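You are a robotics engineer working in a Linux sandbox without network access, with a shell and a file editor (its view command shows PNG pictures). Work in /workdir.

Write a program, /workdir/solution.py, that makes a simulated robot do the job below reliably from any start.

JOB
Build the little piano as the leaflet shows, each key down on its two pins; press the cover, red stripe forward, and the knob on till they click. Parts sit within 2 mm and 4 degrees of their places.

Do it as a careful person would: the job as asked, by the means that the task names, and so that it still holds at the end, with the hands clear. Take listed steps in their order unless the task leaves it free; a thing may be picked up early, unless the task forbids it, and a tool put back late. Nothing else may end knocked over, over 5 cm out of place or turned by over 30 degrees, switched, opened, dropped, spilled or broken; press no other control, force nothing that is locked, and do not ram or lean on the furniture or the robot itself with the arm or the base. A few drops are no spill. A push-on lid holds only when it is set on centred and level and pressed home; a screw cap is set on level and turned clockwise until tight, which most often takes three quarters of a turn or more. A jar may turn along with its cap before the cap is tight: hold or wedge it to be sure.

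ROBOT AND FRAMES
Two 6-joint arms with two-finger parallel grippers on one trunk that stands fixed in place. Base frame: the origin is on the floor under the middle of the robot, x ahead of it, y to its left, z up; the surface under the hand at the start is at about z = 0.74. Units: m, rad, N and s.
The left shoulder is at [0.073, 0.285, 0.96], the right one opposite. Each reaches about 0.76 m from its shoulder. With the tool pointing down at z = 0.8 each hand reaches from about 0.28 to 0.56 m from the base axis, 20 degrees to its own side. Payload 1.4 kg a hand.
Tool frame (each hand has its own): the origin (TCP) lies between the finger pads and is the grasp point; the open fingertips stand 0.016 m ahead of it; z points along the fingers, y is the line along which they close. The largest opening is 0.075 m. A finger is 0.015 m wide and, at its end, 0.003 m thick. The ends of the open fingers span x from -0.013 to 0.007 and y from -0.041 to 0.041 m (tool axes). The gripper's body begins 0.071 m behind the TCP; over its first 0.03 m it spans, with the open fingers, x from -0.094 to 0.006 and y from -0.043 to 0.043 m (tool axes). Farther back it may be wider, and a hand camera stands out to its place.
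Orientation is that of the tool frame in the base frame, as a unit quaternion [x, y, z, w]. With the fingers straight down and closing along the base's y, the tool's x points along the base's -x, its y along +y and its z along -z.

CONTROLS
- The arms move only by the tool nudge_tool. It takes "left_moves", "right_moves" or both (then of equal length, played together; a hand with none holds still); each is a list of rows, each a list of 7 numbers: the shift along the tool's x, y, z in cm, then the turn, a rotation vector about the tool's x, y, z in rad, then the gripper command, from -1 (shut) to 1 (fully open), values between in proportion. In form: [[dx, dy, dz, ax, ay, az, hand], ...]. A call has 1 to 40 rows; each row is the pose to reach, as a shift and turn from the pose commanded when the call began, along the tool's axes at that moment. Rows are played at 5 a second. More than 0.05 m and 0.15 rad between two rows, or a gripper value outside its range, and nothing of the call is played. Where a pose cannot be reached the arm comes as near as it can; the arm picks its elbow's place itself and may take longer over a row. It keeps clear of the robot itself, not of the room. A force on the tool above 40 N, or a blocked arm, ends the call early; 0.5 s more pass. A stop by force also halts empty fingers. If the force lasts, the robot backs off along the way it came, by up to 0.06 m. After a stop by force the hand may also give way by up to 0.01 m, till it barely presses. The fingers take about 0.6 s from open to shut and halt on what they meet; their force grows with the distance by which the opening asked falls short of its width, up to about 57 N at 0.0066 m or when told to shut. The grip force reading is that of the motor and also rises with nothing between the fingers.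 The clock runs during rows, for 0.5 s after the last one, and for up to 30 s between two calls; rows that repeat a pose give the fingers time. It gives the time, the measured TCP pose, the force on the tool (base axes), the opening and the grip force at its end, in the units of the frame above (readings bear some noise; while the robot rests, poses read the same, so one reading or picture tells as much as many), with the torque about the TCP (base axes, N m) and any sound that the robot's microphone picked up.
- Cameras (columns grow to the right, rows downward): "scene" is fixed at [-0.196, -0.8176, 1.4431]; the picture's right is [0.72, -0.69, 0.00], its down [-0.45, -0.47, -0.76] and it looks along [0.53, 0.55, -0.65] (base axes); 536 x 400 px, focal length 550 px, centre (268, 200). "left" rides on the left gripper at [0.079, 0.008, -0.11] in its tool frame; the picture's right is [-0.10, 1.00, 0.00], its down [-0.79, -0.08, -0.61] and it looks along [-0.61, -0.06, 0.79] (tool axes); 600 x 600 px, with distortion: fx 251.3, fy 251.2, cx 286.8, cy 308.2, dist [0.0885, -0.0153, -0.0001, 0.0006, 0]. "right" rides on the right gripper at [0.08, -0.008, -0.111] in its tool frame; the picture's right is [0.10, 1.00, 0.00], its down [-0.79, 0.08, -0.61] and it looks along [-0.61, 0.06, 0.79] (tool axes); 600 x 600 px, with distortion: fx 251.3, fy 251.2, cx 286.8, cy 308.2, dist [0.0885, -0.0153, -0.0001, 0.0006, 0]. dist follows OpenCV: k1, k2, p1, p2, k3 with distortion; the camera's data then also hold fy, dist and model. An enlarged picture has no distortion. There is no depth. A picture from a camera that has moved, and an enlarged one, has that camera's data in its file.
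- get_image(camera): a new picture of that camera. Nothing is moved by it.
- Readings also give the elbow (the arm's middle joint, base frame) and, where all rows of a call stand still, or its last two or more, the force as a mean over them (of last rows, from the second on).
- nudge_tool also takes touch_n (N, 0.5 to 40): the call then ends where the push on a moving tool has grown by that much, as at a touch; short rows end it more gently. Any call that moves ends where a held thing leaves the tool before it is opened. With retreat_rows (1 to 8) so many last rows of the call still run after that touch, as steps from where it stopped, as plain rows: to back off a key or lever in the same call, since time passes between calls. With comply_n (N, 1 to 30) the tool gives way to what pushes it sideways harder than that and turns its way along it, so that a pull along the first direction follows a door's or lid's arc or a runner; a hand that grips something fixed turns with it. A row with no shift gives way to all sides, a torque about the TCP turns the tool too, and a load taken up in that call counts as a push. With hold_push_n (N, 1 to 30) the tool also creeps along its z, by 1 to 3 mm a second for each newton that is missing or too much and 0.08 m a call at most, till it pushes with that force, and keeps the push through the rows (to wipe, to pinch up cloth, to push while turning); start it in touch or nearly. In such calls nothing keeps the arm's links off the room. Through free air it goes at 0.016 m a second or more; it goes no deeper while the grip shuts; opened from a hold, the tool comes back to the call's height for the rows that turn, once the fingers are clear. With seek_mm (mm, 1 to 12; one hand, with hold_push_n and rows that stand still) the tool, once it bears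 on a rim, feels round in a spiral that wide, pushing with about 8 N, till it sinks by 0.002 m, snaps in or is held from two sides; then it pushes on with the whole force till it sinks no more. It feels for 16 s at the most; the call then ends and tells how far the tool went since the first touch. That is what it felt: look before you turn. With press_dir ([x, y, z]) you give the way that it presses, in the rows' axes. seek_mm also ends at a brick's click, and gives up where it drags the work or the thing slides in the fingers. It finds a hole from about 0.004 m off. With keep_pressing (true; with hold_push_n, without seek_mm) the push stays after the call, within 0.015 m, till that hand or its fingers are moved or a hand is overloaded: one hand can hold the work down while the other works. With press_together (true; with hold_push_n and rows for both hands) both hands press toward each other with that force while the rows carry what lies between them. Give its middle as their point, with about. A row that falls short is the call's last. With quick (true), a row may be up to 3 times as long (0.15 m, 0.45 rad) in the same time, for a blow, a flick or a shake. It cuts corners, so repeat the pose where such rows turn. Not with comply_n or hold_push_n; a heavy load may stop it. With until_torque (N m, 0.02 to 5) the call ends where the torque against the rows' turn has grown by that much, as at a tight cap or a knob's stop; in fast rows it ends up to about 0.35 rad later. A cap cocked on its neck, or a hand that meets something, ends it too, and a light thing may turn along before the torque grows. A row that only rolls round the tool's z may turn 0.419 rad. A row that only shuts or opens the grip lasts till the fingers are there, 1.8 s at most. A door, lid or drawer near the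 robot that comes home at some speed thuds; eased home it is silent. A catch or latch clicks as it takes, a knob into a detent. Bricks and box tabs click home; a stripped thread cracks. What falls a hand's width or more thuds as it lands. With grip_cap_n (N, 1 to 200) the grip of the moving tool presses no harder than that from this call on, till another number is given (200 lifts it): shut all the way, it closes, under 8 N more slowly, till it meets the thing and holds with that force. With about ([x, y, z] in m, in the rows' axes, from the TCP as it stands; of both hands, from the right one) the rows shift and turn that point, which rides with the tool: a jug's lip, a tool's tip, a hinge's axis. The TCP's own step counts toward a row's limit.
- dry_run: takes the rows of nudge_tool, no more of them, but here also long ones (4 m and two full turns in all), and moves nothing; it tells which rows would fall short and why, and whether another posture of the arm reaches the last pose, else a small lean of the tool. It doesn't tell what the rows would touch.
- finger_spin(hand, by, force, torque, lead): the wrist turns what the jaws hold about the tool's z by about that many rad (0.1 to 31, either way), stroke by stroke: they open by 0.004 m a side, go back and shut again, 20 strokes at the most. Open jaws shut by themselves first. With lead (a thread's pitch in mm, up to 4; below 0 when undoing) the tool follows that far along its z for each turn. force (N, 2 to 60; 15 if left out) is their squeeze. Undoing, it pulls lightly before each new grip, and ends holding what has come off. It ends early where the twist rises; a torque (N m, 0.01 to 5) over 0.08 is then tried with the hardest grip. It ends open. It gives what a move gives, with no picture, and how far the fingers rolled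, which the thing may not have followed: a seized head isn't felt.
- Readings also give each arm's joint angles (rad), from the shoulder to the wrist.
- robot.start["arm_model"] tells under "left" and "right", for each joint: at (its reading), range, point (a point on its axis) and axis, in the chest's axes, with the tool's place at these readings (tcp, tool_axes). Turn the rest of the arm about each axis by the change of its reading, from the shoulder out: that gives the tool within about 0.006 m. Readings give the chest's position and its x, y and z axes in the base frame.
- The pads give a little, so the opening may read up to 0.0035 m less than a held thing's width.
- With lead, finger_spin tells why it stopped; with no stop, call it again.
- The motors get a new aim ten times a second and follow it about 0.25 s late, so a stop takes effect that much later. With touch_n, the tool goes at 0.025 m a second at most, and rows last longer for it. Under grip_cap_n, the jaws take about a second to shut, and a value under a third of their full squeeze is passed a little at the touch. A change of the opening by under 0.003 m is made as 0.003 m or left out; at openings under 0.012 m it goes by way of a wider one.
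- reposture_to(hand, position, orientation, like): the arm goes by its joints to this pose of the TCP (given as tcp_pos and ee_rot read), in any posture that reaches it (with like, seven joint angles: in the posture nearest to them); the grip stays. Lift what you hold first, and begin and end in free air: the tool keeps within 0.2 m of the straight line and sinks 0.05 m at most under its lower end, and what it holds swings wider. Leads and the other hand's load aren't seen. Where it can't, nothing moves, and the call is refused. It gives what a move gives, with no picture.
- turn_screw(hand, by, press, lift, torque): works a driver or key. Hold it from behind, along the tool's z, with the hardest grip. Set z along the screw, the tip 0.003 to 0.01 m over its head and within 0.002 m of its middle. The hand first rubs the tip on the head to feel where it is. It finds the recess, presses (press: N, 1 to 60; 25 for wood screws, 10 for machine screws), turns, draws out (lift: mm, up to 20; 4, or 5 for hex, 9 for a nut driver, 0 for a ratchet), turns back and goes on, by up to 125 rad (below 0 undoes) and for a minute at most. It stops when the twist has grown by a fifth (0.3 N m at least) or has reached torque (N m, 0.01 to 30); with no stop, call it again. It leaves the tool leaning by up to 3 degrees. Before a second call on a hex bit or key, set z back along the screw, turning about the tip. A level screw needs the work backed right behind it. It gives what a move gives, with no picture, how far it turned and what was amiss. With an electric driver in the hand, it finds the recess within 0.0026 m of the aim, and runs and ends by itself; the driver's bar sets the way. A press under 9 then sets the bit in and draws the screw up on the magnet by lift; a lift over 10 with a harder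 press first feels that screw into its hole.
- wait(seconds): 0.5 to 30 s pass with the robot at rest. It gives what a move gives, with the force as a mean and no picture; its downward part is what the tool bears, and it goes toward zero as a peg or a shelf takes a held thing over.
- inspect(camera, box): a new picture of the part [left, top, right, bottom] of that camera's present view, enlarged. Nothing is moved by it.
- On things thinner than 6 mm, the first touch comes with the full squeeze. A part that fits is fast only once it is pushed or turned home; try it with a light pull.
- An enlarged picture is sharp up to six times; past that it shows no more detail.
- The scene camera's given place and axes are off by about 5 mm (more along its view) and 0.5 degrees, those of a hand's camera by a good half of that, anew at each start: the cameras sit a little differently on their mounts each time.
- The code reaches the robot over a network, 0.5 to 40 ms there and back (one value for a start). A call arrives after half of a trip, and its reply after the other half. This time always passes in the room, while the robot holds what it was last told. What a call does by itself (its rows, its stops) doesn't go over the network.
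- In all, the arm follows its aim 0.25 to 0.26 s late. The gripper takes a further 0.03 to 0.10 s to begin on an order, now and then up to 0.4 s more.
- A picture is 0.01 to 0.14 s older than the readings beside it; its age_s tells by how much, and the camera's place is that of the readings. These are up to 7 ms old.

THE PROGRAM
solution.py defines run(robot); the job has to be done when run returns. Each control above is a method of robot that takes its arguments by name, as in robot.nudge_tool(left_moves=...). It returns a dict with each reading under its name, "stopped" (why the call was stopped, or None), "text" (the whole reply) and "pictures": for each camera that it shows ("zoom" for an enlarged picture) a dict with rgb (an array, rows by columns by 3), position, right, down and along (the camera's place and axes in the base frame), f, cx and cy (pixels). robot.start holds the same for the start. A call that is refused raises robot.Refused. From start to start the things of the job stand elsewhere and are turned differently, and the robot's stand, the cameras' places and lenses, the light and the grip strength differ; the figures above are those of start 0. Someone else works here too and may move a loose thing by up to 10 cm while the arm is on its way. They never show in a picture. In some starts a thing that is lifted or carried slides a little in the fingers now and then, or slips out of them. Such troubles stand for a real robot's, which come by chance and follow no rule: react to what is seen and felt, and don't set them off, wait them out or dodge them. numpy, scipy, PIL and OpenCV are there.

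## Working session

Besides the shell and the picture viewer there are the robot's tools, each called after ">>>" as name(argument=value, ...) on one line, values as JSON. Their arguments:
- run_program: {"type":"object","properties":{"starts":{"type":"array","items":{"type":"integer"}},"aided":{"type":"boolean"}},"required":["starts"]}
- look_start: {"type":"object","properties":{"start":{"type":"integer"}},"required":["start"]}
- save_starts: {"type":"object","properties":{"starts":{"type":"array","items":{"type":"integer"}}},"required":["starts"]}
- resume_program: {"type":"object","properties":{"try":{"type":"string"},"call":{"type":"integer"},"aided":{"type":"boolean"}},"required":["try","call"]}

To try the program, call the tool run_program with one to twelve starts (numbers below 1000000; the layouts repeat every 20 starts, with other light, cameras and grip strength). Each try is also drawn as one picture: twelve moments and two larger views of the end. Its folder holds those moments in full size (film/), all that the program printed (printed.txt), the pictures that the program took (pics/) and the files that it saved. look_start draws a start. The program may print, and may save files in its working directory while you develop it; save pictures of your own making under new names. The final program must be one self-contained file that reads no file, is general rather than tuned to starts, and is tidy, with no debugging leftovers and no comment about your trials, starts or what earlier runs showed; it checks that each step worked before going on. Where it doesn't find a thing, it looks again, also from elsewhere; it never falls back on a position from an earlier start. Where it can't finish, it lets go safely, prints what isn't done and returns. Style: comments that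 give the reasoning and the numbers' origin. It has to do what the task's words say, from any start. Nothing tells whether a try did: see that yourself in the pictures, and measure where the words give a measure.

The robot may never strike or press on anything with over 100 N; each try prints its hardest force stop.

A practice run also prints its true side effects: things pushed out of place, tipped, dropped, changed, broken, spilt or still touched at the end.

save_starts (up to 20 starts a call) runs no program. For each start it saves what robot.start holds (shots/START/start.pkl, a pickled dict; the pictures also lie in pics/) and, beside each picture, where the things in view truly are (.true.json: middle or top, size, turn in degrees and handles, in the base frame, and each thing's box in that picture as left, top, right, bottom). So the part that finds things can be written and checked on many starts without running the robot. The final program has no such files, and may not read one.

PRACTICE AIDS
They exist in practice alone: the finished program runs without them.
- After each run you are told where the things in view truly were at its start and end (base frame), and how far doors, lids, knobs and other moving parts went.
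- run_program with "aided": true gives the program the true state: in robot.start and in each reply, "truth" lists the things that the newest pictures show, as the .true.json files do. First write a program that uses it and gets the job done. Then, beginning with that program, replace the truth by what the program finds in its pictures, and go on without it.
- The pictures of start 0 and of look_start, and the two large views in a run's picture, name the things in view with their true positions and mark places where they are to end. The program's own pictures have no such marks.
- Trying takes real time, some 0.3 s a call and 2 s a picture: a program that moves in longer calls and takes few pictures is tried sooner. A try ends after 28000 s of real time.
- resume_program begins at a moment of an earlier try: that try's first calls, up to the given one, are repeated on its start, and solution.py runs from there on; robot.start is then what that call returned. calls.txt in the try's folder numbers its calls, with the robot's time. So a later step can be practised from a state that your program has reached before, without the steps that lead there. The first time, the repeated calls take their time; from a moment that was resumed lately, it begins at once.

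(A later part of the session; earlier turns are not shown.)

```bash
cd /workdir; cat src/c_fit.py src/e_arm.py
```

```text
# ----------------------------------------------------------------------------------------
# Finding the pose of a known shape from its edges
# ----------------------------------------------------------------------------------------

# The things' usual colours in the hand cameras. Only the steps between them are looked for,
# so the light may differ. FLOOR is whatever a thing lies on, and is read from the picture.
COLOURS = np.array([
    (0, 0, 0), (52, 78, 125), (140, 42, 46), (52, 115, 62), (215, 213, 205), (36, 34, 33),
    (205, 105, 45), (200, 62, 62), (40, 40, 40), (40, 38, 36), (40, 38, 36),
    (175, 72, 70), (198, 127, 82), (214, 190, 75), (88, 143, 92), (82, 156, 168), (74, 93, 166),
    (126, 78, 161)], float)
FLOOR, BLUE, FELT, BOARD, WHITE, BLACK, ORANGE, STRIPE, GRIPPER, CAP, GLOSS, NOTE = range(12)
SIDE_SHADE = 0.6            # upright faces get about this share of the light
# Brightness and two colour differences; brightness counts half, since shadows change it too.
OPPONENT = np.array([[0.29, 0.29, 0.29], [0.71, -0.71, 0], [0.41, 0.41, -0.82]]).T


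def tone(rgb):
    return np.log(rgb + 12) @ OPPONENT


def tint(rgb):
    """The colour differences alone, in which a lamp's white reflection does not show."""
    return rgb @ (OPPONENT * [0, 0.025, 0.025])


def box(x0, x1, y0, y1, z0, z1):
    return np.array([(x, y, z) for x in (x0, x1) for y in (y0, y1) for z in (z0, z1)], float)


def drum(x, y, radius, z0, z1, sides=12):
    """An upright prism whose sides touch the circle."""
    angles, r = np.arange(sides) * 2 * math.pi / sides, radius / math.cos(math.pi / sides)
    return np.array([(x + r * math.cos(a), y + r * math.sin(a), z) for a in angles for z in (z0, z1)])


class Shape:
    """A thing made of convex solids, with points spread along their edges."""

    def __init__(self, step):
        self.step, self.solids, self.edges = step, [], np.zeros((0, 10))

    def add(self, corners, colour, rounded=0., edges="all"):
        """Adds the hull of corners, grown by rounded. edges: "all", "top" or "none"."""
        hull = ConvexHull(corners)
        normals = [hull.equations[:, :3]]
        top = corners[:, 2].max() - 1e-6
        rows = [self.edges]
        for i, neighbours in enumerate(hull.neighbors):
            for k, j in enumerate(neighbours):
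                n1, n2 = hull.equations[i, :3], hull.equations[j, :3]
                if j < i or n1 @ n2 > 0.9999:
                    continue
                a, b = corners[np.delete(hull.simplices[i], k)]
                if rounded:
                    normals.append([unit(n1 + n2)])
                if edges == "all" or edges == "top" and min(a[2], b[2]) > top:
                    length = np.linalg.norm(b - a)      # short edges tell much, so they get more points
                    count = max(1, round(length / self.step), min(10, round(2 * length / self.step)))
                    rows.append([[*(a + (b - a) * t), *unit(b - a), *unit(n1 + n2), rounded]
                                 for t in (np.arange(count) + 0.5) / count])
        normals = np.unique(np.vstack(normals).round(6), axis=0)
        paints = 2 * colour + ((normals[:, 2] < 0.5) & (not rounded) & (edges == "all"))
        reach = (corners @ normals.T).max(0) + rounded
        self.solids.append((corners + rounded * np.sign(corners - corners.mean(0)), normals, reach, paints))
        self.edges = np.vstack(rows)
        return self

    @property
    def corners(self):
        return np.vstack([solid[0] for solid in self.solids])


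def merged(body):
    """One shape for the search, from a list of (shape, shift)."""
    whole = Shape(1.)
    whole.solids = [(corners + P[:3, 3], normals, reach + normals @ P[:3, 3], paints)
                    for shape, P in body for corners, normals, reach, paints in shape.solids]
    return whole


def cast(scene, points):
    """Depth and paint of what the camera sees towards each point; scene: (shape, pose) pairs."""
    rays = points / points[:, 2:]
    u, v = rays[:, 0].copy(), rays[:, 1].copy()
    depth, paint = np.full(len(rays), 1e9), np.full(len(rays), 2 * FLOOR)
    for shape, T in scene:
        eye = inv(T)[:3, 3]
        for corners, normals, reach, paints in shape.solids:
            c = apply(T, corners)
            if c[:, 2].max() < 1:
                continue
            i = np.arange(len(rays))
            if c[:, 2].min() > 1:
                c = c[:, :2] / c[:, 2:]
                low, high = c.min(0), c.max(0)
                i = i[(u > low[0]) & (u < high[0]) & (v > low[1]) & (v < high[1])]
                if not len(i):
                    continue
            slope = rays[i] @ (T[:3, :3] @ normals.T) + 1e-12
            t = (reach - normals @ eye) / slope
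            entries = np.where(slope < 0, t, -1e9)
            entry = entries.max(1)
            hit = (entry < np.where(slope > 0, t, 1e9).min(1)) & (entry > 0) & (entry < depth[i])
            depth[i[hit]], paint[i[hit]] = entry[hit], paints[entries[hit].argmax(1)]
    return depth, paint


class EdgeMatch:
    """Where the edges that a body should show lie in one picture.

    body is a list of (shape, pose in the body) and T its pose in the camera; others are the
    things around it. Each edge is looked for up to reach pixels to either side.
    """

    def __init__(self, picture, body, T, others, reach):
        placed = [(shape, T @ P) for shape, P in body]
        X, along, out, radius = (np.vstack(column) for column in zip(*[
            (apply(P, s.edges[:, :3]), s.edges[:, 3:6] @ P[:3, :3].T, s.edges[:, 6:9] @ P[:3, :3].T,
             s.edges[:, 9:]) for s, P in placed]))
        across = unit(np.cross(along, X))
        across *= np.where((across * out).sum(1) < 0, -1, 1)[:, None]
        X = X + radius * across             # the outline of a rounded edge
        i = np.flatnonzero((X[:, 2] > 25) & picture.inside(picture.pixels(X), 8))

        # An edge counts if nothing hides it and each of its sides shows one paint for 3 pixels.
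        pixel = X[i, 2:] / picture.focal[0]
        near, far = np.maximum(1.2 * pixel, 0.4) * across[i], np.maximum(3 * pixel, 0.8) * across[i]
        depth, paint = cast(placed + others, np.vstack([X[i] + d for d in (0, -near, near, -far, far)]))
        paint = paint.reshape(5, -1)
        clean = ((depth[:len(i)] > X[i, 2] - 1.5 - 2 * radius[i, 0]) & (paint[1] != paint[2])
                 & (paint[1] == paint[3]) & (paint[2] == paint[4]))
        i, inner, outer = i[clean], paint[1, clean], paint[2, clean]
        self.expected, self.index, self.facing, self.found = 0, i[:0], np.zeros((0, 2)), np.zeros(0, bool)
        self.rows, self.offsets, self.points = np.zeros((0, 6)), np.zeros(0), np.zeros((0, 3))
        if len(i) < 3:
            return
        X, along, across = X[i], along[i], across[i]
        at = picture.pixels(X)
        tangent = picture.pixels(X + along) - at
        normal = unit(tangent[:, ::-1] * [-1, 1])
        gain = ((picture.pixels(X + 0.2 * across) - at) * normal).sum(1) / 0.2      # pixels per mm
        normal, gain = normal * np.sign(gain)[:, None], np.abs(gain)
        tangent = unit(tangent) * np.clip(0.4 * np.linalg.norm(tangent, axis=1), 0.5, 2)[:, None]
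        steps = np.arange(-int(reach) - 5., int(reach) + 6)
        line = at[:, None] + normal[:, None] * steps[:, None]
        profile = sum(picture.colours(line + k * tangent[:, None]) for k in (-2, -1, 0, 1, 2)) / 5

        tones, t = tone(np.stack([COLOURS, SIDE_SHADE * COLOURS], 1).reshape(-1, 3)), tone(profile)
        wanted = tones[inner] - tones[outer]
        glossy = np.isin([inner // 2, outer // 2], (GLOSS, CAP))
        on_floor = outer == 2 * FLOOR
        if on_floor.any():
            floor = t[:, -2:].mean(1)
            floor[np.linalg.norm(tones[inner] - floor, axis=1) < 0.3] = np.median(floor[on_floor], axis=0)
            wanted[on_floor] = (tones[inner] - floor)[on_floor]
            # A sharp's faces mirror lamps and floor and may be of any grey: its outline is where
            # the floor's colour ends.
            outline = on_floor & glossy[0]
            unlike = np.linalg.norm((t - floor[:, None])[outline], axis=2, keepdims=True)
            t[outline], wanted[outline] = np.tanh(unlike / 0.4) * [0.4, 0, 0], (0.4, 0, 0)
        contrast = np.linalg.norm(wanted, axis=1)

        seen = (t[:, :-4] + t[:, 1:-3] - t[:, 3:-1] - t[:, 4:]) / 2
        strength = (seen * unit(wanted)[:, None]).sum(2)
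        # Any step will do at its other edges, but they lie so close that the search has to be narrow.
        shiny = (glossy.all(0) | np.isin([inner, outer], (2 * GLOSS, 2 * CAP)).any(0)) & ~on_floor
        strength[shiny], contrast[shiny] = np.linalg.norm(seen[shiny], axis=2), 0.7 * (reach < 3.5 * picture.scale ** 0.7)
        peak = (strength[:, 3:-3] >= strength[:, 2:-4]) & (strength[:, 3:-3] >= strength[:, 4:-2])
        likeness = np.maximum(strength / (np.linalg.norm(seen, axis=2) + 1e-6), 0)
        merit = (np.minimum(strength / (0.5 * contrast[:, None] + 1e-6), 1) * likeness ** 2)[:, 3:-3] * peak
        best = (merit * (1 - 0.4 * (steps[5:-5] / (reach + 1)) ** 2)).argmax(1)
        n = np.arange(len(i))
        usable = contrast > 0.3
        found = usable & (merit[n, best] > 0.3)
        # A fold may not show at all, nor a key's shaded or mirroring side against a tray.
        faint = (inner // 2 == outer // 2) | glossy.all(0) | np.isin(inner, (2 * WHITE + 1, 2 * GLOSS + 1))
        usable &= found | ~faint

        # To a fraction of a pixel: the middle of the slope between the two colours.
        window = profile[n[:, None], best[:, None] + np.arange(2, 9)]
        level = (window * (window[:, :2].sum(1) - window[:, -2:].sum(1))[:, None]).sum(2)
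        slope = np.maximum(level[:, :-1] - level[:, 1:], 0) ** 2
        offsets = steps[5:-5][best] + slope @ np.arange(-2.5, 3) / (slope.sum(1) + 1e-9)

        points, across = apply(inv(T), X), across @ T[:3, :3]
        self.rows = (gain[:, None] * np.hstack([across, np.cross(points, across)]))[found]
        self.offsets, self.points, self.index = offsets[found], points[found], i[found]
        self.facing = unit(across[usable, :2]) ** 2
        self.expected, self.at, self.normal, self.found = usable.sum(), at[usable], normal[usable], found[usable]


class Fit:
    """The pose in the camera at which a body's edges fit the pictures best.

    guess is where it is thought to be; spread tells how well (mm along and rad about the body's
    axes, at the point pivot). The search narrows by the steps of reaches, given in pixels of
    the plain view.
    """

    def __init__(self, pictures, body, guess, spread, others, reaches, pivot=(0, 0, 0), start=None):
        centre = shift(*pivot)
        body = [(shape, inv(centre) @ P) for shape, P in body]
        prior = np.diag(1 / np.array(spread, float) ** 2)
        guess = guess @ centre
        T = guess if start is None else start @ centre
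        for reach in reaches:
            self.matches = [EdgeMatch(p, body, T, others, reach * p.scale ** min(1, 0.3 + reach / 8))
                            for p in pictures]
            reach *= max(p.scale for p in pictures) ** min(1, 0.3 + reach / 8)
            rows = np.vstack([m.rows for m in self.matches])
            offsets = np.concatenate([m.offsets for m in self.matches])
            pull, move = prior @ untwist(inv(T) @ guess), np.zeros(6)
            # Errors along an edge go together, so that a point is worth about one pixel.
            for scale in np.geomspace(reach, max(0.45, reach / 6), 6):
                weights = 1 / (1 + ((offsets - rows @ move) / scale) ** 2) ** 2 / max(1., reach / 3) ** 2
                information = rows.T @ (rows * weights[:, None]) + prior
                move = np.linalg.solve(information, rows.T @ (weights * offsets) + pull)
            T = T @ twist(move)
        self.pose, self.covariance = T @ inv(centre), np.linalg.inv(information)
        # A long thing fits along its sides wherever it is slid, so the score is the share of
        # edge points met among those across x or among those across y, whichever is less.
        facing = np.vstack([m.facing for m in self.matches])
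        met = np.concatenate([m.found for m in self.matches])
        met[met] = np.abs(offsets - rows @ move) < np.maximum(1.2, 0.35 * np.linalg.norm(rows[:, :3], axis=1))
        self.shares = facing[met].sum(0) / (facing.sum(0) + 4)
        self.score, self.support = self.shares.min(), (facing[met].sum(0) * self.shares)


class Pattern:
    """How a shape looks from above on a plain floor, to be searched for at every turn."""

    def __init__(self, shape, cell, turns, span=2 * math.pi, border=9., look=tone):
        self.look = look
        low, high = shape.corners.min(0), shape.corners.max(0)
        self.middle, self.size, self.cell = (low + high) / 2, (high - low) / 2, cell
        self.yaws = np.arange(turns) * span / turns
        n = math.ceil((np.linalg.norm((high - low)[:2]) / 2 + border) / cell)
        grid = np.stack(np.meshgrid(*[np.arange(-n, n + 1.) * cell] * 2, [0]), -1).reshape(-1, 3)
        colours = COLOURS.copy()
        colours[FLOOR] = (135, 128, 98)
        self.kernels = []
        for yaw in self.yaws:
            T = turn(x=math.pi) @ shift(z=-5000) @ turn(z=yaw) @ shift(*-self.middle)
            paint = cast([(shape, T)], grid * [1, -1, 1] + [0, 0, 5000])[1].reshape(2 * n + 1, -1)
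            disc = cv2.getStructuringElement(cv2.MORPH_ELLIPSE, (2 * round(border / cell) + 1,) * 2)
            mask = cv2.dilate((paint > 1).astype(np.float32), disc)
            look = cv2.GaussianBlur(self.look(colours[paint // 2]).astype(np.float32), (0, 0), 1.)
            look = (look - look[mask > 0].mean(0)) * mask[..., None]
            self.kernels.append((mask, look / np.linalg.norm(look)))

    def search(self, picture, camera, blockers, centre, radius, count, least):
        """The best places within radius of the floor's point centre, by normalised correlation.

        Gives (score, pose) pairs, in the frame in which camera and centre are given.
        """
        extent = radius + self.cell * (len(self.kernels[0][0]) // 2)
        ticks = np.arange(-extent, extent, self.cell)
        world = np.stack(np.meshgrid(ticks, ticks, [self.middle[2]]), -1)[:, :, 0] + centre
        points = apply(inv(camera), world)
        pixels = picture.pixels(points)
        seen = (points[..., 2] > 40) & picture.inside(pixels, 1)
        seen[seen] = cast(blockers, points[seen])[1] == 2 * FLOOR
        if seen.sum() < 100:
            return []
        look = self.look(picture.colours(pixels)).astype(np.float32)
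        look[~seen] = np.median(look[seen], axis=0)
        look = cv2.GaussianBlur(look - look[seen].mean(0), (0, 0), 0.8)
        stack = np.dstack([look, (look ** 2).sum(2)])
        scores = []
        for mask, kernel in self.kernels:
            sums = cv2.filter2D(stack, -1, mask, borderType=cv2.BORDER_CONSTANT)
            energy = sums[..., 3] - (sums[..., :3] ** 2).sum(2) / mask.sum()
            product = sum(cv2.filter2D(look[..., c], -1, kernel[..., c], borderType=cv2.BORDER_CONSTANT)
                          for c in range(3))
            scores.append(product / np.sqrt(np.maximum(energy, 0) + 0.01 * mask.sum()))
        best, which = np.max(scores, axis=0), np.argmax(scores, axis=0)
        best[~seen | (np.hypot(ticks, ticks[:, None]) > radius)] = 0
        places = []
        while len(places) < count and best.max() > least:
            at = np.unravel_index(best.argmax(), best.shape)
            T = flat(*world[at], self.yaws[which[at]]) @ shift(*-self.middle)
            places.append((best[at], T))
            local = apply(inv(T), world) - self.middle
            best[(np.abs(local[..., :2]) < np.maximum(0.8 * self.size[:2], 11)).all(2)] = 0
        return places


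# ----------------------------------------------------------------------------------------
# The arms
# ----------------------------------------------------------------------------------------

# Link lengths and joint ranges as robot.start["arm_model"] gives them. Both arms are counted
# alike here: joint 1 is the bearing of the arm's plane, joint 6 is 0 with the camera inward.
SHOULDER_OUT, UPPER_ARM, FOREARM, ELBOW_OUT, WRIST = 20., 264., 245., 60.1, 74.
HAND = (43.8, 0., 166.3)
LOW = np.array([-2.5, -1.53, 0.04, -1.53, -1.53, -2.05])
HIGH = np.array([2.5, 2.05, 3.05, 1.53, 1.53, 2.05])
FORE = math.hypot(FOREARM, ELBOW_OUT)
# The hand cameras' design places in the tool frame.
MOUNT = {"left": twist([80.05, 7.8, -111.5, -28.45 * DEG, -31.38 * DEG, 91.75 * DEG]),
         "right": twist([80.05, -7.8, -111.5, -30.58 * DEG, -27.75 * DEG, 81.07 * DEG])}
FULL_OPENING = 75.
CLEAR_HEIGHT = LEVEL + 100      # for the TCP: a held part then passes 15 mm over the finished piano
# How far each joint's command can move before the joint follows (rad), from its lag in slow moves.
DEAD_BAND = np.array([8, 24, 12, 12, 11, 11]) * 1e-3
SIDEWAYS = np.array([1, 0, 0, 0, -1, 1])        # joints that a lift does not move; so signed, they cancel
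# The robot keeps these outmost points of a hand off its platform and its shoulder's column.
# Points and limits were fitted to the answers of dry_run, and hold within about 15 mm.
HAND_HULL = np.array([(x, side * y, z) for x, y, z in ((-108, 52, -56), (-16, 74, -89), (103, 0, -119), (0, 35, 5))
                      for side in (-1, 1)])
PLATFORM_FRONT, PLATFORM_TOP, COLUMN_RADIUS, COLUMN_TOP = 150., 870., 43., 1046.


class Slipped(Exception):
    """The held part has left the fingers."""


class Arm:
    def __init__(self, robot, side):
        self.robot, self.side = robot, side
        start, model = robot.start, robot.start["arm_model"][side]
        chest = 1000 * np.array(start["chest position"])
        self.base = chest + 1000 * np.array([*model["point"][0][:2], model["point"][1][2]])
        self.offsets = np.zeros(6)          # true joint angles less the motors' readings
        self.mount = MOUNT[side].copy()
        self.sag = np.zeros(6)              # what the commands need beyond the dead bands
        self.grip = 1.
        self.part = self.grasp = None       # what it holds, and the tool's pose in that part's frame
        self.clicks, self.halted = 0, False
        self.note(start)
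        self.command = self.read.copy()

    # -- kinematics

    def forward(self, q):
        return (shift(*self.base) @ turn(z=q[0]) @ shift(SHOULDER_OUT) @ turn(y=q[1])
                @ shift(z=UPPER_ARM) @ turn(y=q[2]) @ shift(-ELBOW_OUT, 0, FOREARM) @ turn(y=q[3])
                @ shift(z=WRIST) @ turn(x=-q[4]) @ turn(z=q[5]) @ shift(*HAND))

    def solve(self, T):
        """Joint angles (elbow up) for a tool pose, and the shoulder's distance from joint 4."""
        x, z = T[:3, 0], T[:3, 2]
        wrist = T[:3, 3] - HAND[0] * x - HAND[2] * z - self.base
        q1 = math.atan2(wrist[1], wrist[0])
        c, s = math.cos(q1), math.sin(q1)
        lean = math.atan2(c * z[0] + s * z[1], z[2]) % (2 * math.pi)
        out = math.hypot(wrist[0], wrist[1]) - WRIST * math.sin(lean) - SHOULDER_OUT
        up = wrist[2] - WRIST * math.cos(lean)
        span = math.hypot(out, up)
        L = min(max(span, 20.), UPPER_ARM + FORE - 1e-3)
        q2 = math.atan2(out, up) - math.acos((UPPER_ARM ** 2 + L * L - FORE ** 2) / (2 * UPPER_ARM * L))
        q3 = (math.acos((L * L - UPPER_ARM ** 2 - FORE ** 2) / (2 * UPPER_ARM * FORE))
              + math.atan2(ELBOW_OUT, FOREARM))
        q5 = math.asin(min(1., max(-1., c * z[1] - s * z[0])))
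        u = (c * math.cos(lean), s * math.cos(lean), -math.sin(lean))
        y = T[:3, 1]
        q6 = math.atan2(-(y[0] * u[0] + y[1] * u[1] + y[2] * u[2]), x[0] * u[0] + x[1] * u[1] + x[2] * u[2])
        return np.array([q1, q2, q3, lean - q2 - q3, q5, q6]), span

    def joints(self, T):
        """The motor angles that truly bring the tool to T."""
        return self.solve(T)[0] - self.offsets

    def clearance(self, T):
        """The gap between the hand at T and the robot's own body."""
        x, y, z = apply(T, HAND_HULL).T
        column = np.maximum(np.hypot(x - self.base[0], y - self.base[1]) - COLUMN_RADIUS, z - COLUMN_TOP)
        return min(column.min(), np.maximum(x - PLATFORM_FRONT, z - PLATFORM_TOP).min())

    def margin(self, T):
        """How much room the arm has to spare at T: 1 is plenty, below 0 is out of reach."""
        q, span = self.solve(T)
        q = q - self.offsets
        return min((510 - span) / 45, (min((q - LOW).min(), (HIGH - q).min()) - 0.06) / 0.2, (self.clearance(T) + 20) / 45)

    def viewpoint(self, point, distance, roll=0., slant=0., least_lean=0.):
        """A pose within reach that has point in the middle of the picture's free half.

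        The tool leans outward as little as it can; roll turns the picture and slant looks from
        one side. None if there is no such pose.
        """
        bearing = math.atan2(point[1] - self.base[1], point[0] - self.base[0])
        sight = self.mount[:3, 3] + distance * unit([-0.25, 0, 1])
        for lean in np.arange(least_lean, 1., 0.07):
            T = (flat(*point, bearing) @ turn(y=math.pi - lean) @ turn(x=slant) @ turn(z=roll)
                 @ shift(*-sight))
            if self.margin(T) > 0.3:
                return T
        return None

    # -- readings

    def note(self, reply):
        side = self.side
        self.read = pose(Rotation.from_quat(reply[side + "_ee_rot"]).as_matrix(),
                         1000 * np.array(reply[side + "_tcp_pos"]))
        self.q = self.solve(self.read)[0]
        self.width = 1000 * reply[side + "_grip_width"]
        self.reply = reply
        return reply

    @property
    def tool(self):
        return self.forward(self.q + self.offsets)

    @property
    def camera(self):
        return self.tool @ self.mount

    @property
    def load(self):
        return [(self.part.shape, self.tool @ inv(self.grasp))] if self.part else []

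    def picture(self):
        return Picture(self.robot.get_image(camera=self.side)["pictures"][self.side])

    def enlarged(self, box):
        reply = self.robot.inspect(camera=self.side, box=[int(v) for v in box])
        return Picture(reply["pictures"]["zoom"])

    # -- moves

    def play(self, path, **options):
        """Runs through a list of motor angles; steps too long for one row are divided."""
        poses, q0 = [self.command], self.solve(self.command)[0]
        for q in np.clip(path, LOW, HIGH):
            step = untwist(inv(poses[-1]) @ self.forward(q))
            rows = math.ceil(max(np.linalg.norm(step[:3]) / 44, np.linalg.norm(step[3:]) / 0.135, 0.5))
            poses += [self.forward(q0 + (q - q0) * (i + 1) / rows) for i in range(rows)]
            q0 = q
        for i in range(1, len(poses), 40):
            rows = [[*map(float, untwist(inv(self.command) @ T) * [.1, .1, .1, 1, 1, 1]), self.grip]
                    for T in poses[i:i + 40]]
            reply = self.note(self.robot.nudge_tool(**{self.side + "_moves": rows}, **options))
            self.command = poses[i:i + 40][-1]
            if 'short' in reply['text'] or reply['stopped'] or reply.get('heard'): log('PLAY', self.side, reply['stopped'], reply.get('heard'), self.width, [l for l in reply['text'].split('\n') if not l.startswith(('left_', 'right_', 'chest'))], self.q, {k: v for k, v in reply.items() if not k.startswith(('left_', 'right_', 'chest', 'text', 'pic'))})  #D
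            self.clicks += "snap" in str(reply.get("heard")) or "click" in str(reply.get("heard"))
            self.halted = bool(reply["stopped"]) or "out of reach" in reply["text"]
            if self.halted or "hold_push_n" in options:
                self.resume()
            if self.part and self.width < self.part.width - 5:      # the pads give by 3.5 mm at most
                raise Slipped
            if self.halted:
                break

    def move(self, T, step=40.):
        """Goes to T by the joints, but never below the straight line; step is a row's length."""
        q0, q1 = self.solve(self.command)[0], self.joints(T)
        A, B = self.forward(q0), self.forward(q1)
        rows = math.ceil(max(1.1 * np.linalg.norm(B[:3, 3] - A[:3, 3]) / step,
                             np.abs(q1 - q0).max() / 0.11, 1))
        path = []
        for t in np.arange(1, rows + 1) / rows:
            P = self.forward(q0 + t * (q1 - q0))
            P[2, 3] = max(P[2, 3], A[2, 3] + t * (B[2, 3] - A[2, 3]))
            path.append(self.solve(P)[0])
        self.play(path + [q1])

    def land(self, T, rise=14.):
        """Comes down onto T from a little above it.

        The joints stick and slip, so that small corrections fail. Arriving slowly, each joint
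        from the same side every time, brings the tool within about a millimetre, and what is
        left over is learnt for the next landing.
        """
        q = self.joints(T)
        up = self.joints(shift(z=rise) @ T) - q
        side = np.where(SIDEWAYS, SIDEWAYS, np.sign(up))
        way = side * np.maximum(np.abs(up), 0.014)
        end = q + self.sag - side * DEAD_BAND
        path = [end + way + 2 * side * DEAD_BAND] * 3
        path += [end + way * np.where(SIDEWAYS, max(0, 1.5 * t - 0.5), t) for t in np.linspace(1, 0, 9)]
        self.play(path + [end])
        self.sag = np.clip(self.sag + 0.6 * (q - self.q), -0.03, 0.03)

    def settle(self, T, points, tolerance, tries=5):
        """Lands on T until the readings put the tool's points within tolerance (sideways, in height)."""
        for n in range(tries):
            self.land(T)
            errors = apply(self.tool, points) - apply(T, points)
            log('   land', errors.ravel(), self.sag * 1e3)  #D
            if np.linalg.norm(errors[:, :2], axis=1).max() < tolerance[0] and abs(errors[:, 2].mean()) < tolerance[1]:
                break

    def glide(self, T, step=2.):
        """Goes straight on to T; each joint that has to move is led by its dead band."""
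        q, start = self.joints(T), self.tool
        moving = np.abs(q - self.q) > 0.003
        held, lead = self.solve(self.command)[0], self.sag + np.sign(q - self.q) * DEAD_BAND
        rows = max(2, math.ceil(np.linalg.norm(T[:3, 3] - start[:3, 3]) / step))
        path = [np.where(moving, self.joints(blend(start, T, i / rows)) + lead, held) for i in range(rows + 1)]
        self.play(path + path[-1:])

    def jaws(self, opening):
        self.grip = float(np.clip(2 * opening / FULL_OPENING - 1, -1, 1))
        self.play([self.solve(self.command)[0]] * 4)

    def press(self, force):
        """Pushes straight down with force for four seconds."""
        down = [float(v) for v in -self.tool[2, :3]]
        self.play([self.solve(self.command)[0]] * 20, hold_push_n=force, press_dir=down)

    def resume(self):
        """Makes the command known again after a stop or a press has changed it."""
        reply = self.robot.reposture_to(
            hand=self.side, position=[float(v) for v in self.read[:3, 3] / 1000],
            orientation=[float(v) for v in Rotation.from_matrix(self.read[:3, :3]).as_quat()],
            like=[float(v) for v in self.reply[self.side + "_joint angles"]])
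        self.command = self.read.copy()
        self.note(reply)


def downward(x, y, z, heading=0., pitch=0.):
    """A tool pose with the fingers down and the camera behind them, seen along heading.

    Pitch leans the fingers away from the camera's side.
    """
    return flat(x, y, z, heading) @ turn(y=math.pi) @ turn(y=-pitch)
```

```bash
cd /workdir; cat src/f_look.py src/g_bench.py
```

```text
# ----------------------------------------------------------------------------------------
# Looking
# ----------------------------------------------------------------------------------------

WIDE, NARROW = (12, 8, 5, 3, 2), (5, 3, 2)      # search widths of a fit, in pixels
GOOD, FAIR = 0.55, 0.4                          # true fits meet well over half of their edges
WHITE_BAR = Pattern(Shape(9.).add(box(-8, 8, -88, 77, 0, 16), WHITE), 3., 45, math.pi)
DARK_BAR = Shape(9.).add(box(-7, 7, -39, 77, 0, 24), BLACK)
PATTERNS = [(WHITE_BAR, WHITES), (Pattern(COVER.shape, 4., 60), [COVER]), (Pattern(KNOB.shape, 3., 1), [KNOB]),
            (Pattern(DARK_BAR, 3., 36, math.pi, look=tint), [SHARP]), (Pattern(DARK_BAR, 3., 36, math.pi), [SHARP])]


def reversed_pose(part, T):
    return T @ shift(*part.middle) @ turn(z=math.pi) @ shift(*-part.middle)


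def covers(shape, T, point, margin):
    """Whether point lies over the outline of shape at T, grown by margin."""
    local = apply(inv(T), point)[..., :2]
    return ((local > shape.corners.min(0)[:2] - margin) & (local < shape.corners.max(0)[:2] + margin)).all(-1)


def hue(rgb):
    red_green, yellow_blue = rgb @ OPPONENT[:, 1:]
    return math.atan2(yellow_blue, red_green)


class Sighting:
    """A loose part that was seen. lead tells by how much it fitted better than the other way round."""

    def __init__(self, part, T, score):
        self.part, self.pose, self.score, self.lead, self.views = part, T, score, 1., 1

    @property
    def middle(self):
        return apply(self.pose, self.part.middle)

    @property
    def outline(self):
        """Points all over the floor that it covers."""
        return apply(self.pose, self.part.outline)[:, :2]

    @property
    def ends(self):
        return apply(self.pose, self.part.middle + np.outer([-0.45, 0.45], self.part.long_axis * self.part.size))


class View:
    """What a hand camera shows from where it stands. Poses are in the base frame."""

    def __init__(self, arm):
        self.arm, self.camera, self.picture = arm, arm.camera, arm.picture()
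        self.hand = [(shape, inv(arm.mount) @ P) for shape, P in gripper(arm.width)]

    def blockers(self, others):
        return self.hand + [(shape, inv(self.camera) @ P) for shape, P in others]

    def pixels(self, points):
        return self.picture.pixels(apply(inv(self.camera), points))

    def shows(self, points):
        local = apply(inv(self.camera), points)
        return (self.picture.inside(self.pixels(points), 6) & (local[:, 2] > 25)
                & (cast(self.hand, local)[0] > local[:, 2]))

    def close_up(self, points, margin=14):
        """An enlarged picture of the part of the view that holds points."""
        pixels = np.clip(self.pixels(points), 0, 600)
        half = np.clip(np.ptp(pixels, axis=0).max() / 2 + margin, 50, 220)
        middle = np.clip((pixels.min(0) + pixels.max(0)) / 2, half, 600 - half)
        return self.arm.enlarged(np.r_[middle - half, middle + half])

    def fit(self, body, guess, spread, others=(), reaches=WIDE, starts=(np.eye(4),), pivot=(0, 0, 0), pictures=None):
        """The best of the fits that begin at guess moved by each of starts."""
        others, guess = self.blockers(others), inv(self.camera) @ guess
        best = None
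        for start in starts:
            fit = Fit(pictures or [self.picture], body, guess, spread, others, reaches, pivot, guess @ start)
            if best is None or fit.score > best.score:
                best = fit
            if best.score > 0.85:
                break
        best.seen, best.pose = best.pose, self.camera @ best.pose
        return best

    def search(self, pattern, point, radius, count, least, others=()):
        return [T for _, T in pattern.search(self.picture, self.camera, self.blockers(others),
                                             np.array([*point[:2], LEVEL]), radius, count, least)]

    def find_bed(self, body, point, radius, others=()):
        """The best fit of the bed, with what is on it, among the likely places near point."""
        starts = [shift(x) for x in (0, -10, 10)]
        places = self.search(Pattern(merged(body), 4., 48), point, radius, 2, 0.35, others)
        fits = [self.fit(body, T, [20, 20, 15, .08, .08, .1], others, (16, *WIDE), starts) for T in places]
        return max((fit for fit in fits if fit.score > GOOD), key=lambda fit: fit.score, default=None)

    def read_label(self, T):
        """The white keys that may lie along the bar found at T, by their label, with their poses."""
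        x, y = np.meshgrid(np.arange(-24., 25), np.arange(-110., 111))
        strip = self.picture.colours(self.pixels(apply(T, np.dstack([x, y + WHITE_BAR.middle[1], KEY_HEIGHT + 0 * x]))))
        r = np.hypot(*np.ogrid[-11:12, -11:12])
        disc, around = r < 7.5, (r > 8.5) & (r < 11)
        response = cv2.filter2D(strip.min(2), -1, around / around.sum() - disc / disc.sum())
        at = np.unravel_index(np.where((np.abs(y) > 40) & (np.abs(x) < 12), response, -999)[11:-11].argmax(),
                              (len(y) - 22, x.shape[1]))
        patch = strip[at[0]:at[0] + 23, at[1] - 11:at[1] + 12]
        colour = np.median(patch[disc & (r > 4.5)], axis=0) / (np.percentile(patch[r > 8.5], 80, axis=0) + 1)
        note = np.argmin([abs(wrap(hue(colour) - hue(c / COLOURS[WHITE]))) for c in COLOURS[NOTE:]])
        along = y[at[0] + 11, 0]
        label = T @ flat(x[0, at[1]], along + WHITE_BAR.middle[1], 0, math.pi * (along > 0))
        return [(key, label @ shift(-key.holes[1, 0], -LABEL_Y)) for key in WHITES[note::7]]

    def fit_lying(self, part, guess, others=(), slides=(0,), pictures=None, reaches=WIDE):
        """Fits a part that lies about flat. A sharp's edges tell little of its height and tilt."""
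        height, tilt = (2, 0.012) if part is SHARP else (3, 0.025)
        spread = np.r_[8 + 12 * part.long_axis[:2], height, tilt, tilt, 1e-3 if part.round else 0.08]
        starts = [shift(*slide * part.long_axis) for slide in slides]
        fit = self.fit(part.body, guess, spread, others, reaches, starts, part.middle, pictures)
        return Sighting(part, fit.pose, fit.score)

    def hole_darkness(self, picture, T):
        """How much darker than all around it a sharp at T is at its rear hole (log of brightness).

        A hole gives 0.15 or more, the other end less than 0.05.
        """
        x, y = np.meshgrid(np.arange(-9, 9.1, 0.5), np.arange(-12, 12.1, 0.5))
        points = apply(inv(self.camera) @ T, np.dstack([x, y + REAR_PIN, KEY_HEIGHT + 0 * x]))
        look = cv2.GaussianBlur(np.log(picture.colours(picture.pixels(points)).mean(2) + 12), (0, 0), 1.5)
        ring = [(round(7 * math.cos(a)), round(7 * math.sin(a))) for a in np.arange(8) * 45 * DEG]
        around = np.min([np.roll(look, step, (0, 1)) for step in ring], axis=0)
        return max(0., (around - look)[(np.abs(x) < 2.6) & (np.abs(y) < 4.1)].max())

    def likely_slips(self, picture, T, pivot, most_swing):
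        """Moves of a sharp at T that put its crosswise edges on steps in the picture; the best first.

        Its long edges are no guide, since those of the slots behind it look just like them.
        """
        T = inv(self.camera) @ T
        edges = SHARP_PROFILE[cast([(SHARP.shape, T)], apply(T, SHARP_PROFILE))[0] > apply(T, SHARP_PROFILE)[:, 2] - 1]
        look = cv2.GaussianBlur(np.log(picture.rgb.mean(2) + 12), (0, 0), 2 * picture.scale, sigmaY=0.5 * picture.scale)
        steps = np.tanh(np.abs(np.gradient(look, axis=0)) * picture.scale / 0.15)
        slides = np.stack(np.meshgrid(0, np.arange(-14, 14, 0.3), np.arange(-8, 8, 0.4)), -1).reshape(-1, 3)
        merits, moves = [], []
        for angle in np.arange(-most_swing, most_swing + 0.005, 0.01):
            swing = shift(*pivot) @ turn(x=angle) @ shift(*-pivot)
            pixels = picture.pixels(apply(T, apply(swing, edges) + slides[:, None])).astype(np.float32)
            merit = cv2.remap(steps, pixels[..., 0], pixels[..., 1], cv2.INTER_LINEAR).sum(1) - 0.03 * np.abs(slides[:, 2])
            merits.append(merit.max())
            moves.append(shift(*slides[merit.argmax()]) @ swing)
        return [moves[i] for i in np.argsort(merits)[::-1] if merits[i] == max(merits[max(0, i - 2):i + 3])]

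    def examine(self, part, guess, others, slides):
        """Fits a part in a close-up. A sharp is tried both ways round; its hole shows its rear."""
        pictures = [self.close_up(apply(guess, part.shape.corners))]
        ways = [guess, reversed_pose(part, guess)] if part is SHARP else [guess]
        tried = [self.fit_lying(part, T, others, slides, pictures, (8, 6, 4, 3, 2)) for T in ways]
        seen = tried[0]
        if part is SHARP:
            merits = [self.hole_darkness(pictures[0], way.pose) + 0.3 * way.score for way in tried]
            seen = tried[np.argmax(merits)]
            seen.lead = np.ptp(merits)
        keep('examine', self, pictures, part.name, guess, seen.pose, [seen.score, seen.lead])  #D
        return seen

    def loose_parts(self, point, radius, wanted, others):
        """Sightings of the wanted parts that lie wholly in view within radius of point."""
        found, failed = [], []
        for pattern, parts in PATTERNS:
            if not any(part in wanted for part in parts):
                continue
            for T in self.search(pattern, point, radius, 9 if parts[0] in (SHARP, WHITES[0]) else 3, 0.45, others):
                middle = apply(T, pattern.middle)
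                if (any(covers(seen.part.shape, seen.pose, middle, 2) for seen in found)
                        or any(np.linalg.norm(middle - place) < 8 for place in failed)):
                    continue
                if parts is WHITES:
                    tried = [self.fit_lying(key, P, others) for key, P in self.read_label(T)]
                elif parts[0] is COVER:
                    tried = [self.fit_lying(COVER, P @ shift(y=dy), others, (0, -12, 12))       # seen aslant, it seems shifted
                             for P in (T, reversed_pose(COVER, T)) for dy in (0, -15, 15)]
                elif parts[0] is KNOB:
                    tried = [self.examine(KNOB, T, others, (0,))]
                elif self.shows(Sighting(SHARP, T, 0).ends).all():
                    tried = [self.examine(SHARP, T, others, (0, -10, 10))]
                else:
                    continue
                seen = max(tried, key=lambda seen: seen.score)
                if seen.score > GOOD and self.shows(seen.ends).all():
                    if not any(covers(other.part.shape, other.pose, seen.middle, 2) for other in found):
                        found.append(seen)
                elif parts[0] is SHARP:
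                    failed.append(middle)
        return found


# ----------------------------------------------------------------------------------------
# Learning the robot's errors and where things lie
# ----------------------------------------------------------------------------------------

class Stuck(Exception):
    """The job cannot go on."""


class Bench:
    """The two arms and what is known of the table."""

    def __init__(self, robot):
        self.arms = [Arm(robot, "left"), Arm(robot, "right")]
        self.bed = None                     # its pose in the base frame
        self.piano = [(BED, np.eye(4))]     # the bed and the parts that are on it
        self.loose = []                     # sightings
        self.floors = []                    # outlines that are known to lie within a tray
        self.near, self.far = 0., math.inf  # x of the table's edge, and x beyond which the leaflet may stand

    @property
    def obstacles(self):
        return [(shape, self.bed @ P) for shape, P in self.piano]

    # -- getting about

    def rise(self, arm, height):
        """Lifts the tool straight up to height, or as far as it can go."""
        T = arm.tool
        lifts = [dz for dz in np.linspace(height - T[2, 3], 0, 6) if dz > 3 and arm.margin(shift(z=dz) @ T) > 0]
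        if lifts:
            arm.move(shift(z=lifts[0]) @ T, 20.)

    def park(self, arm):
        rest = downward(260, math.copysign(430, arm.base[1]), 980)
        if np.linalg.norm(arm.tool[:3, 3] - rest[:3, 3]) > 50:
            self.rise(arm, CLEAR_HEIGHT)
            arm.move(rest)

    def go(self, arm, T):
        """Brings arm to T, over everything on the table, with the other arm out of the way."""
        self.park(self.arms[arm is self.arms[0]])
        if np.linalg.norm((arm.tool - T)[:2, 3]) > 25:
            self.rise(arm, CLEAR_HEIGHT)
        arm.move(T)

    def look_at(self, point, distance=350., roll=0., slant=0., least_lean=0., arms=None):
        """A view of point from the nearer arm that can give one, or None."""
        for arm in sorted(arms or self.arms, key=lambda arm: np.linalg.norm(arm.base[:2] - point[:2])):
            T = arm.viewpoint((*point[:2], LEVEL + 10), distance, roll, slant, least_lean)
            if T is not None:
                self.go(arm, T)
                return View(arm)
        return None

    # -- the bed

    def seek_bed(self):
        """Looks for the bed where it was last, and then all over the room between the arms."""
        points = [(400, -30), (330, -150), (330, 100), (480, -150), (480, 100)]
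        if self.bed is not None:
            points.insert(0, self.bed[:2, 3])
        for roll in (0., 0.7):
            for point in points:
                view = self.look_at(np.array(point), roll=roll)
                fit = view and view.find_bed(self.piano, point, 200, view.arm.load)
                if fit:
                    self.bed = fit.pose
                    return
        raise Stuck("the key bed is not to be found")

    def fit_fingers(self, arm, close_ups):
        """The camera's true place on the hand, from the fingers' outlines. It is off by some mm."""
        guess, body = inv(MOUNT[arm.side]), gripper(arm.width)
        fits = [Fit(close_ups, body[:2], guess, [3, 3, 3, .005, .005, .005], [(PALM, guess)], (7, 5, 3, 2, 2),
                    MOUNT[arm.side][:3, 3], guess @ shift(dx, dy)) for dx in (-5, 0, 5) for dy in (-2, 2)]
        fit = max(fits, key=lambda fit: fit.shares.sum())
        log('fingers', arm.side, fit.shares * 100, brief(MOUNT[arm.side] @ fit.pose))  #D
        return inv(fit.pose)

    def bed_views(self, arm):
        """Motor angles with the bed's pose in the camera, from postures that differ in every joint."""
        views, close_ups = [], []
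        for distance, roll, slant, lean in ((330, 0, 0, 0), (260, 0.8, 0.25, 0), (260, -0.8, -0.25, 0),
                                            (300, 0, 0, 0.5), (230, -1.2, 0, 0), (230, 1.2, 0, 0)):
            middle = apply(self.bed, BED_MIDDLE)
            view = self.look_at(middle, distance, roll, slant, lean, [arm])
            fit = view and view.find_bed(self.piano, middle, 130)
            if fit:
                views.append((arm.q.copy(), fit.seen))
                self.bed = fit.pose
            if view and len(close_ups) < 4:
                close_ups.append(arm.enlarged((190, 230, 390, 430)))
            log('bed view', arm.side, fit and fit.score)  #D
        return views, self.fit_fingers(arm, close_ups)

    def calibrate(self):
        """Finds each joint's offset, such that all views of the bed agree on one level pose.

        The readings are up to 6 degrees off; afterwards the views agree within about a millimetre.
        If they do not, the bed has been moved in between, and they are taken again.
        """
        for _ in range(3):
            self.seek_bed()
            views, mounts = zip(*[self.bed_views(arm) for arm in self.arms])
            if min(map(len, views)) < 4:
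                continue

            def mount(x, k):        # the fingers tell the turn less well than the place
                return mounts[k] @ shift(z=150) @ twist(x[10 + 12 * k:16 + 12 * k]) @ shift(z=-150)

            def misfits(x):
                bed = inv(flat(x[0], x[1], LEVEL + x[3], x[2]))
                return np.array([untwist(bed @ arm.forward(q + x[4 + 12 * k:10 + 12 * k]) @ mount(x, k) @ seen)
                                 for k, arm in enumerate(self.arms) for q, seen in views[k]])

            spread = np.r_[1., ([0.04] * 6 + [0.5] * 3 + [0.006] * 3) * 2]
            x = least_squares(lambda x: np.r_[x[3:] / spread, (misfits(x) / [1.2, 1.2, 1, .004, .004, .004]).ravel()],
                              np.r_[self.bed[:2, 3], yaw_of(self.bed), np.zeros(25)], loss="soft_l1", x_scale="jac").x
            errors = np.linalg.norm(misfits(x)[:, :3], axis=1)
            log('calibrated', errors, x[3], x[4:10] * 1e3, x[16:22] * 1e3)  #D
            if np.sort(errors)[-2] < 4.5:
                for k, arm in enumerate(self.arms):
                    arm.offsets, arm.mount = x[4 + 12 * k:10 + 12 * k], mount(x, k)
                self.bed = flat(x[0], x[1], LEVEL + x[3], x[2])
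                return
        raise Stuck("the views of the key bed do not agree")

    # -- the loose parts

    def enter(self, seen):
        """Notes a sighting. One at the same place from another view confirms it."""
        for old in self.loose:
            if old.part is seen.part and np.linalg.norm(old.middle - seen.middle) < 8:
                self.loose.remove(old)
                seen.views += old.views
                if seen.part is SHARP:
                    seen.lead += math.copysign(old.lead, old.pose[:3, 1] @ seen.pose[:3, 1])
                    if seen.lead < 0:
                        seen.pose, seen.lead = old.pose, -seen.lead
                break
        self.loose.append(seen)

    def sightings(self, part):
        """Those seen from two places, which no picture on the leaflet can be; the surest first."""
        return sorted((seen for seen in self.loose if seen.part is part and seen.views > 1),
                      key=lambda seen: -seen.views - seen.score)

    def missing(self, parts):
        return [part for part in set(parts) if len(self.sightings(part)) < parts.count(part)]

    def survey(self, point, wanted, **viewpoint):
        view = self.look_at(np.array(point), **viewpoint)
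        if view:
            found = view.loose_parts(point, 210, wanted, self.obstacles)
            log('survey', np.array(point), viewpoint, *['%s%d/%d' % (s.part.name, 100 * s.score, 100 * s.lead) for s in found])  #D
            keep('survey', view, [view.picture], point)  #D
            for seen in found:
                self.enter(seen)

    def seek(self, parts, points):
        """Looks over points, then from other sides and at the rest of the table, till parts are found."""
        y = self.bed[1, 3]
        table = [(x, y + dy) for dy in (-300, 300, 0, -450, 450) for x in (320, 480)]
        rounds = [(points, {}), (points, dict(roll=1.2, distance=320.)), (points, dict(roll=-1.2, distance=320.)),
                  (table, dict(distance=300.)), (table, dict(roll=0.7, slant=0.2)), (table, dict(roll=-0.7, slant=-0.2))]
        for places, viewpoint in rounds:
            for point in places:
                if self.missing(parts):
                    self.survey(point, self.missing(parts), **viewpoint)
            for seen in [seen for seen in self.loose if seen.views == 1]:
                if seen in self.loose and seen.part in self.missing(parts):
                    self.survey(seen.middle[:2], self.missing(parts), **{**viewpoint, "distance": 280.})
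        return not self.missing(parts)

    def take_stock(self):
        """Finds all parts. The trays lie about 0.3 m to either side of the bed."""
        x, y, _ = apply(self.bed, BED_MIDDLE)
        parts = [part for part, _ in STEPS]
        if not self.seek(parts, [(x + dx, y + dy) for dy in (290, -300) for dx in (-50, 50)]):
            raise Stuck("not found: " + ", ".join(part.name for part in self.missing(parts)))
        self.loose = [seen for part in set(parts) for seen in self.sightings(part)[:parts.count(part)]]
        points = np.vstack([seen.outline for seen in self.loose])
        self.floors = [ConvexHull(side) for side in (points[points[:, 1] > y], points[points[:, 1] < y]) if len(side)]
        self.near = min(apply(self.bed, BED.corners)[:, 0].min(), points[:, 0].min() - 25)
        self.far = max([x + 180] + [seen.middle[0] + 45 for seen in self.loose])
```

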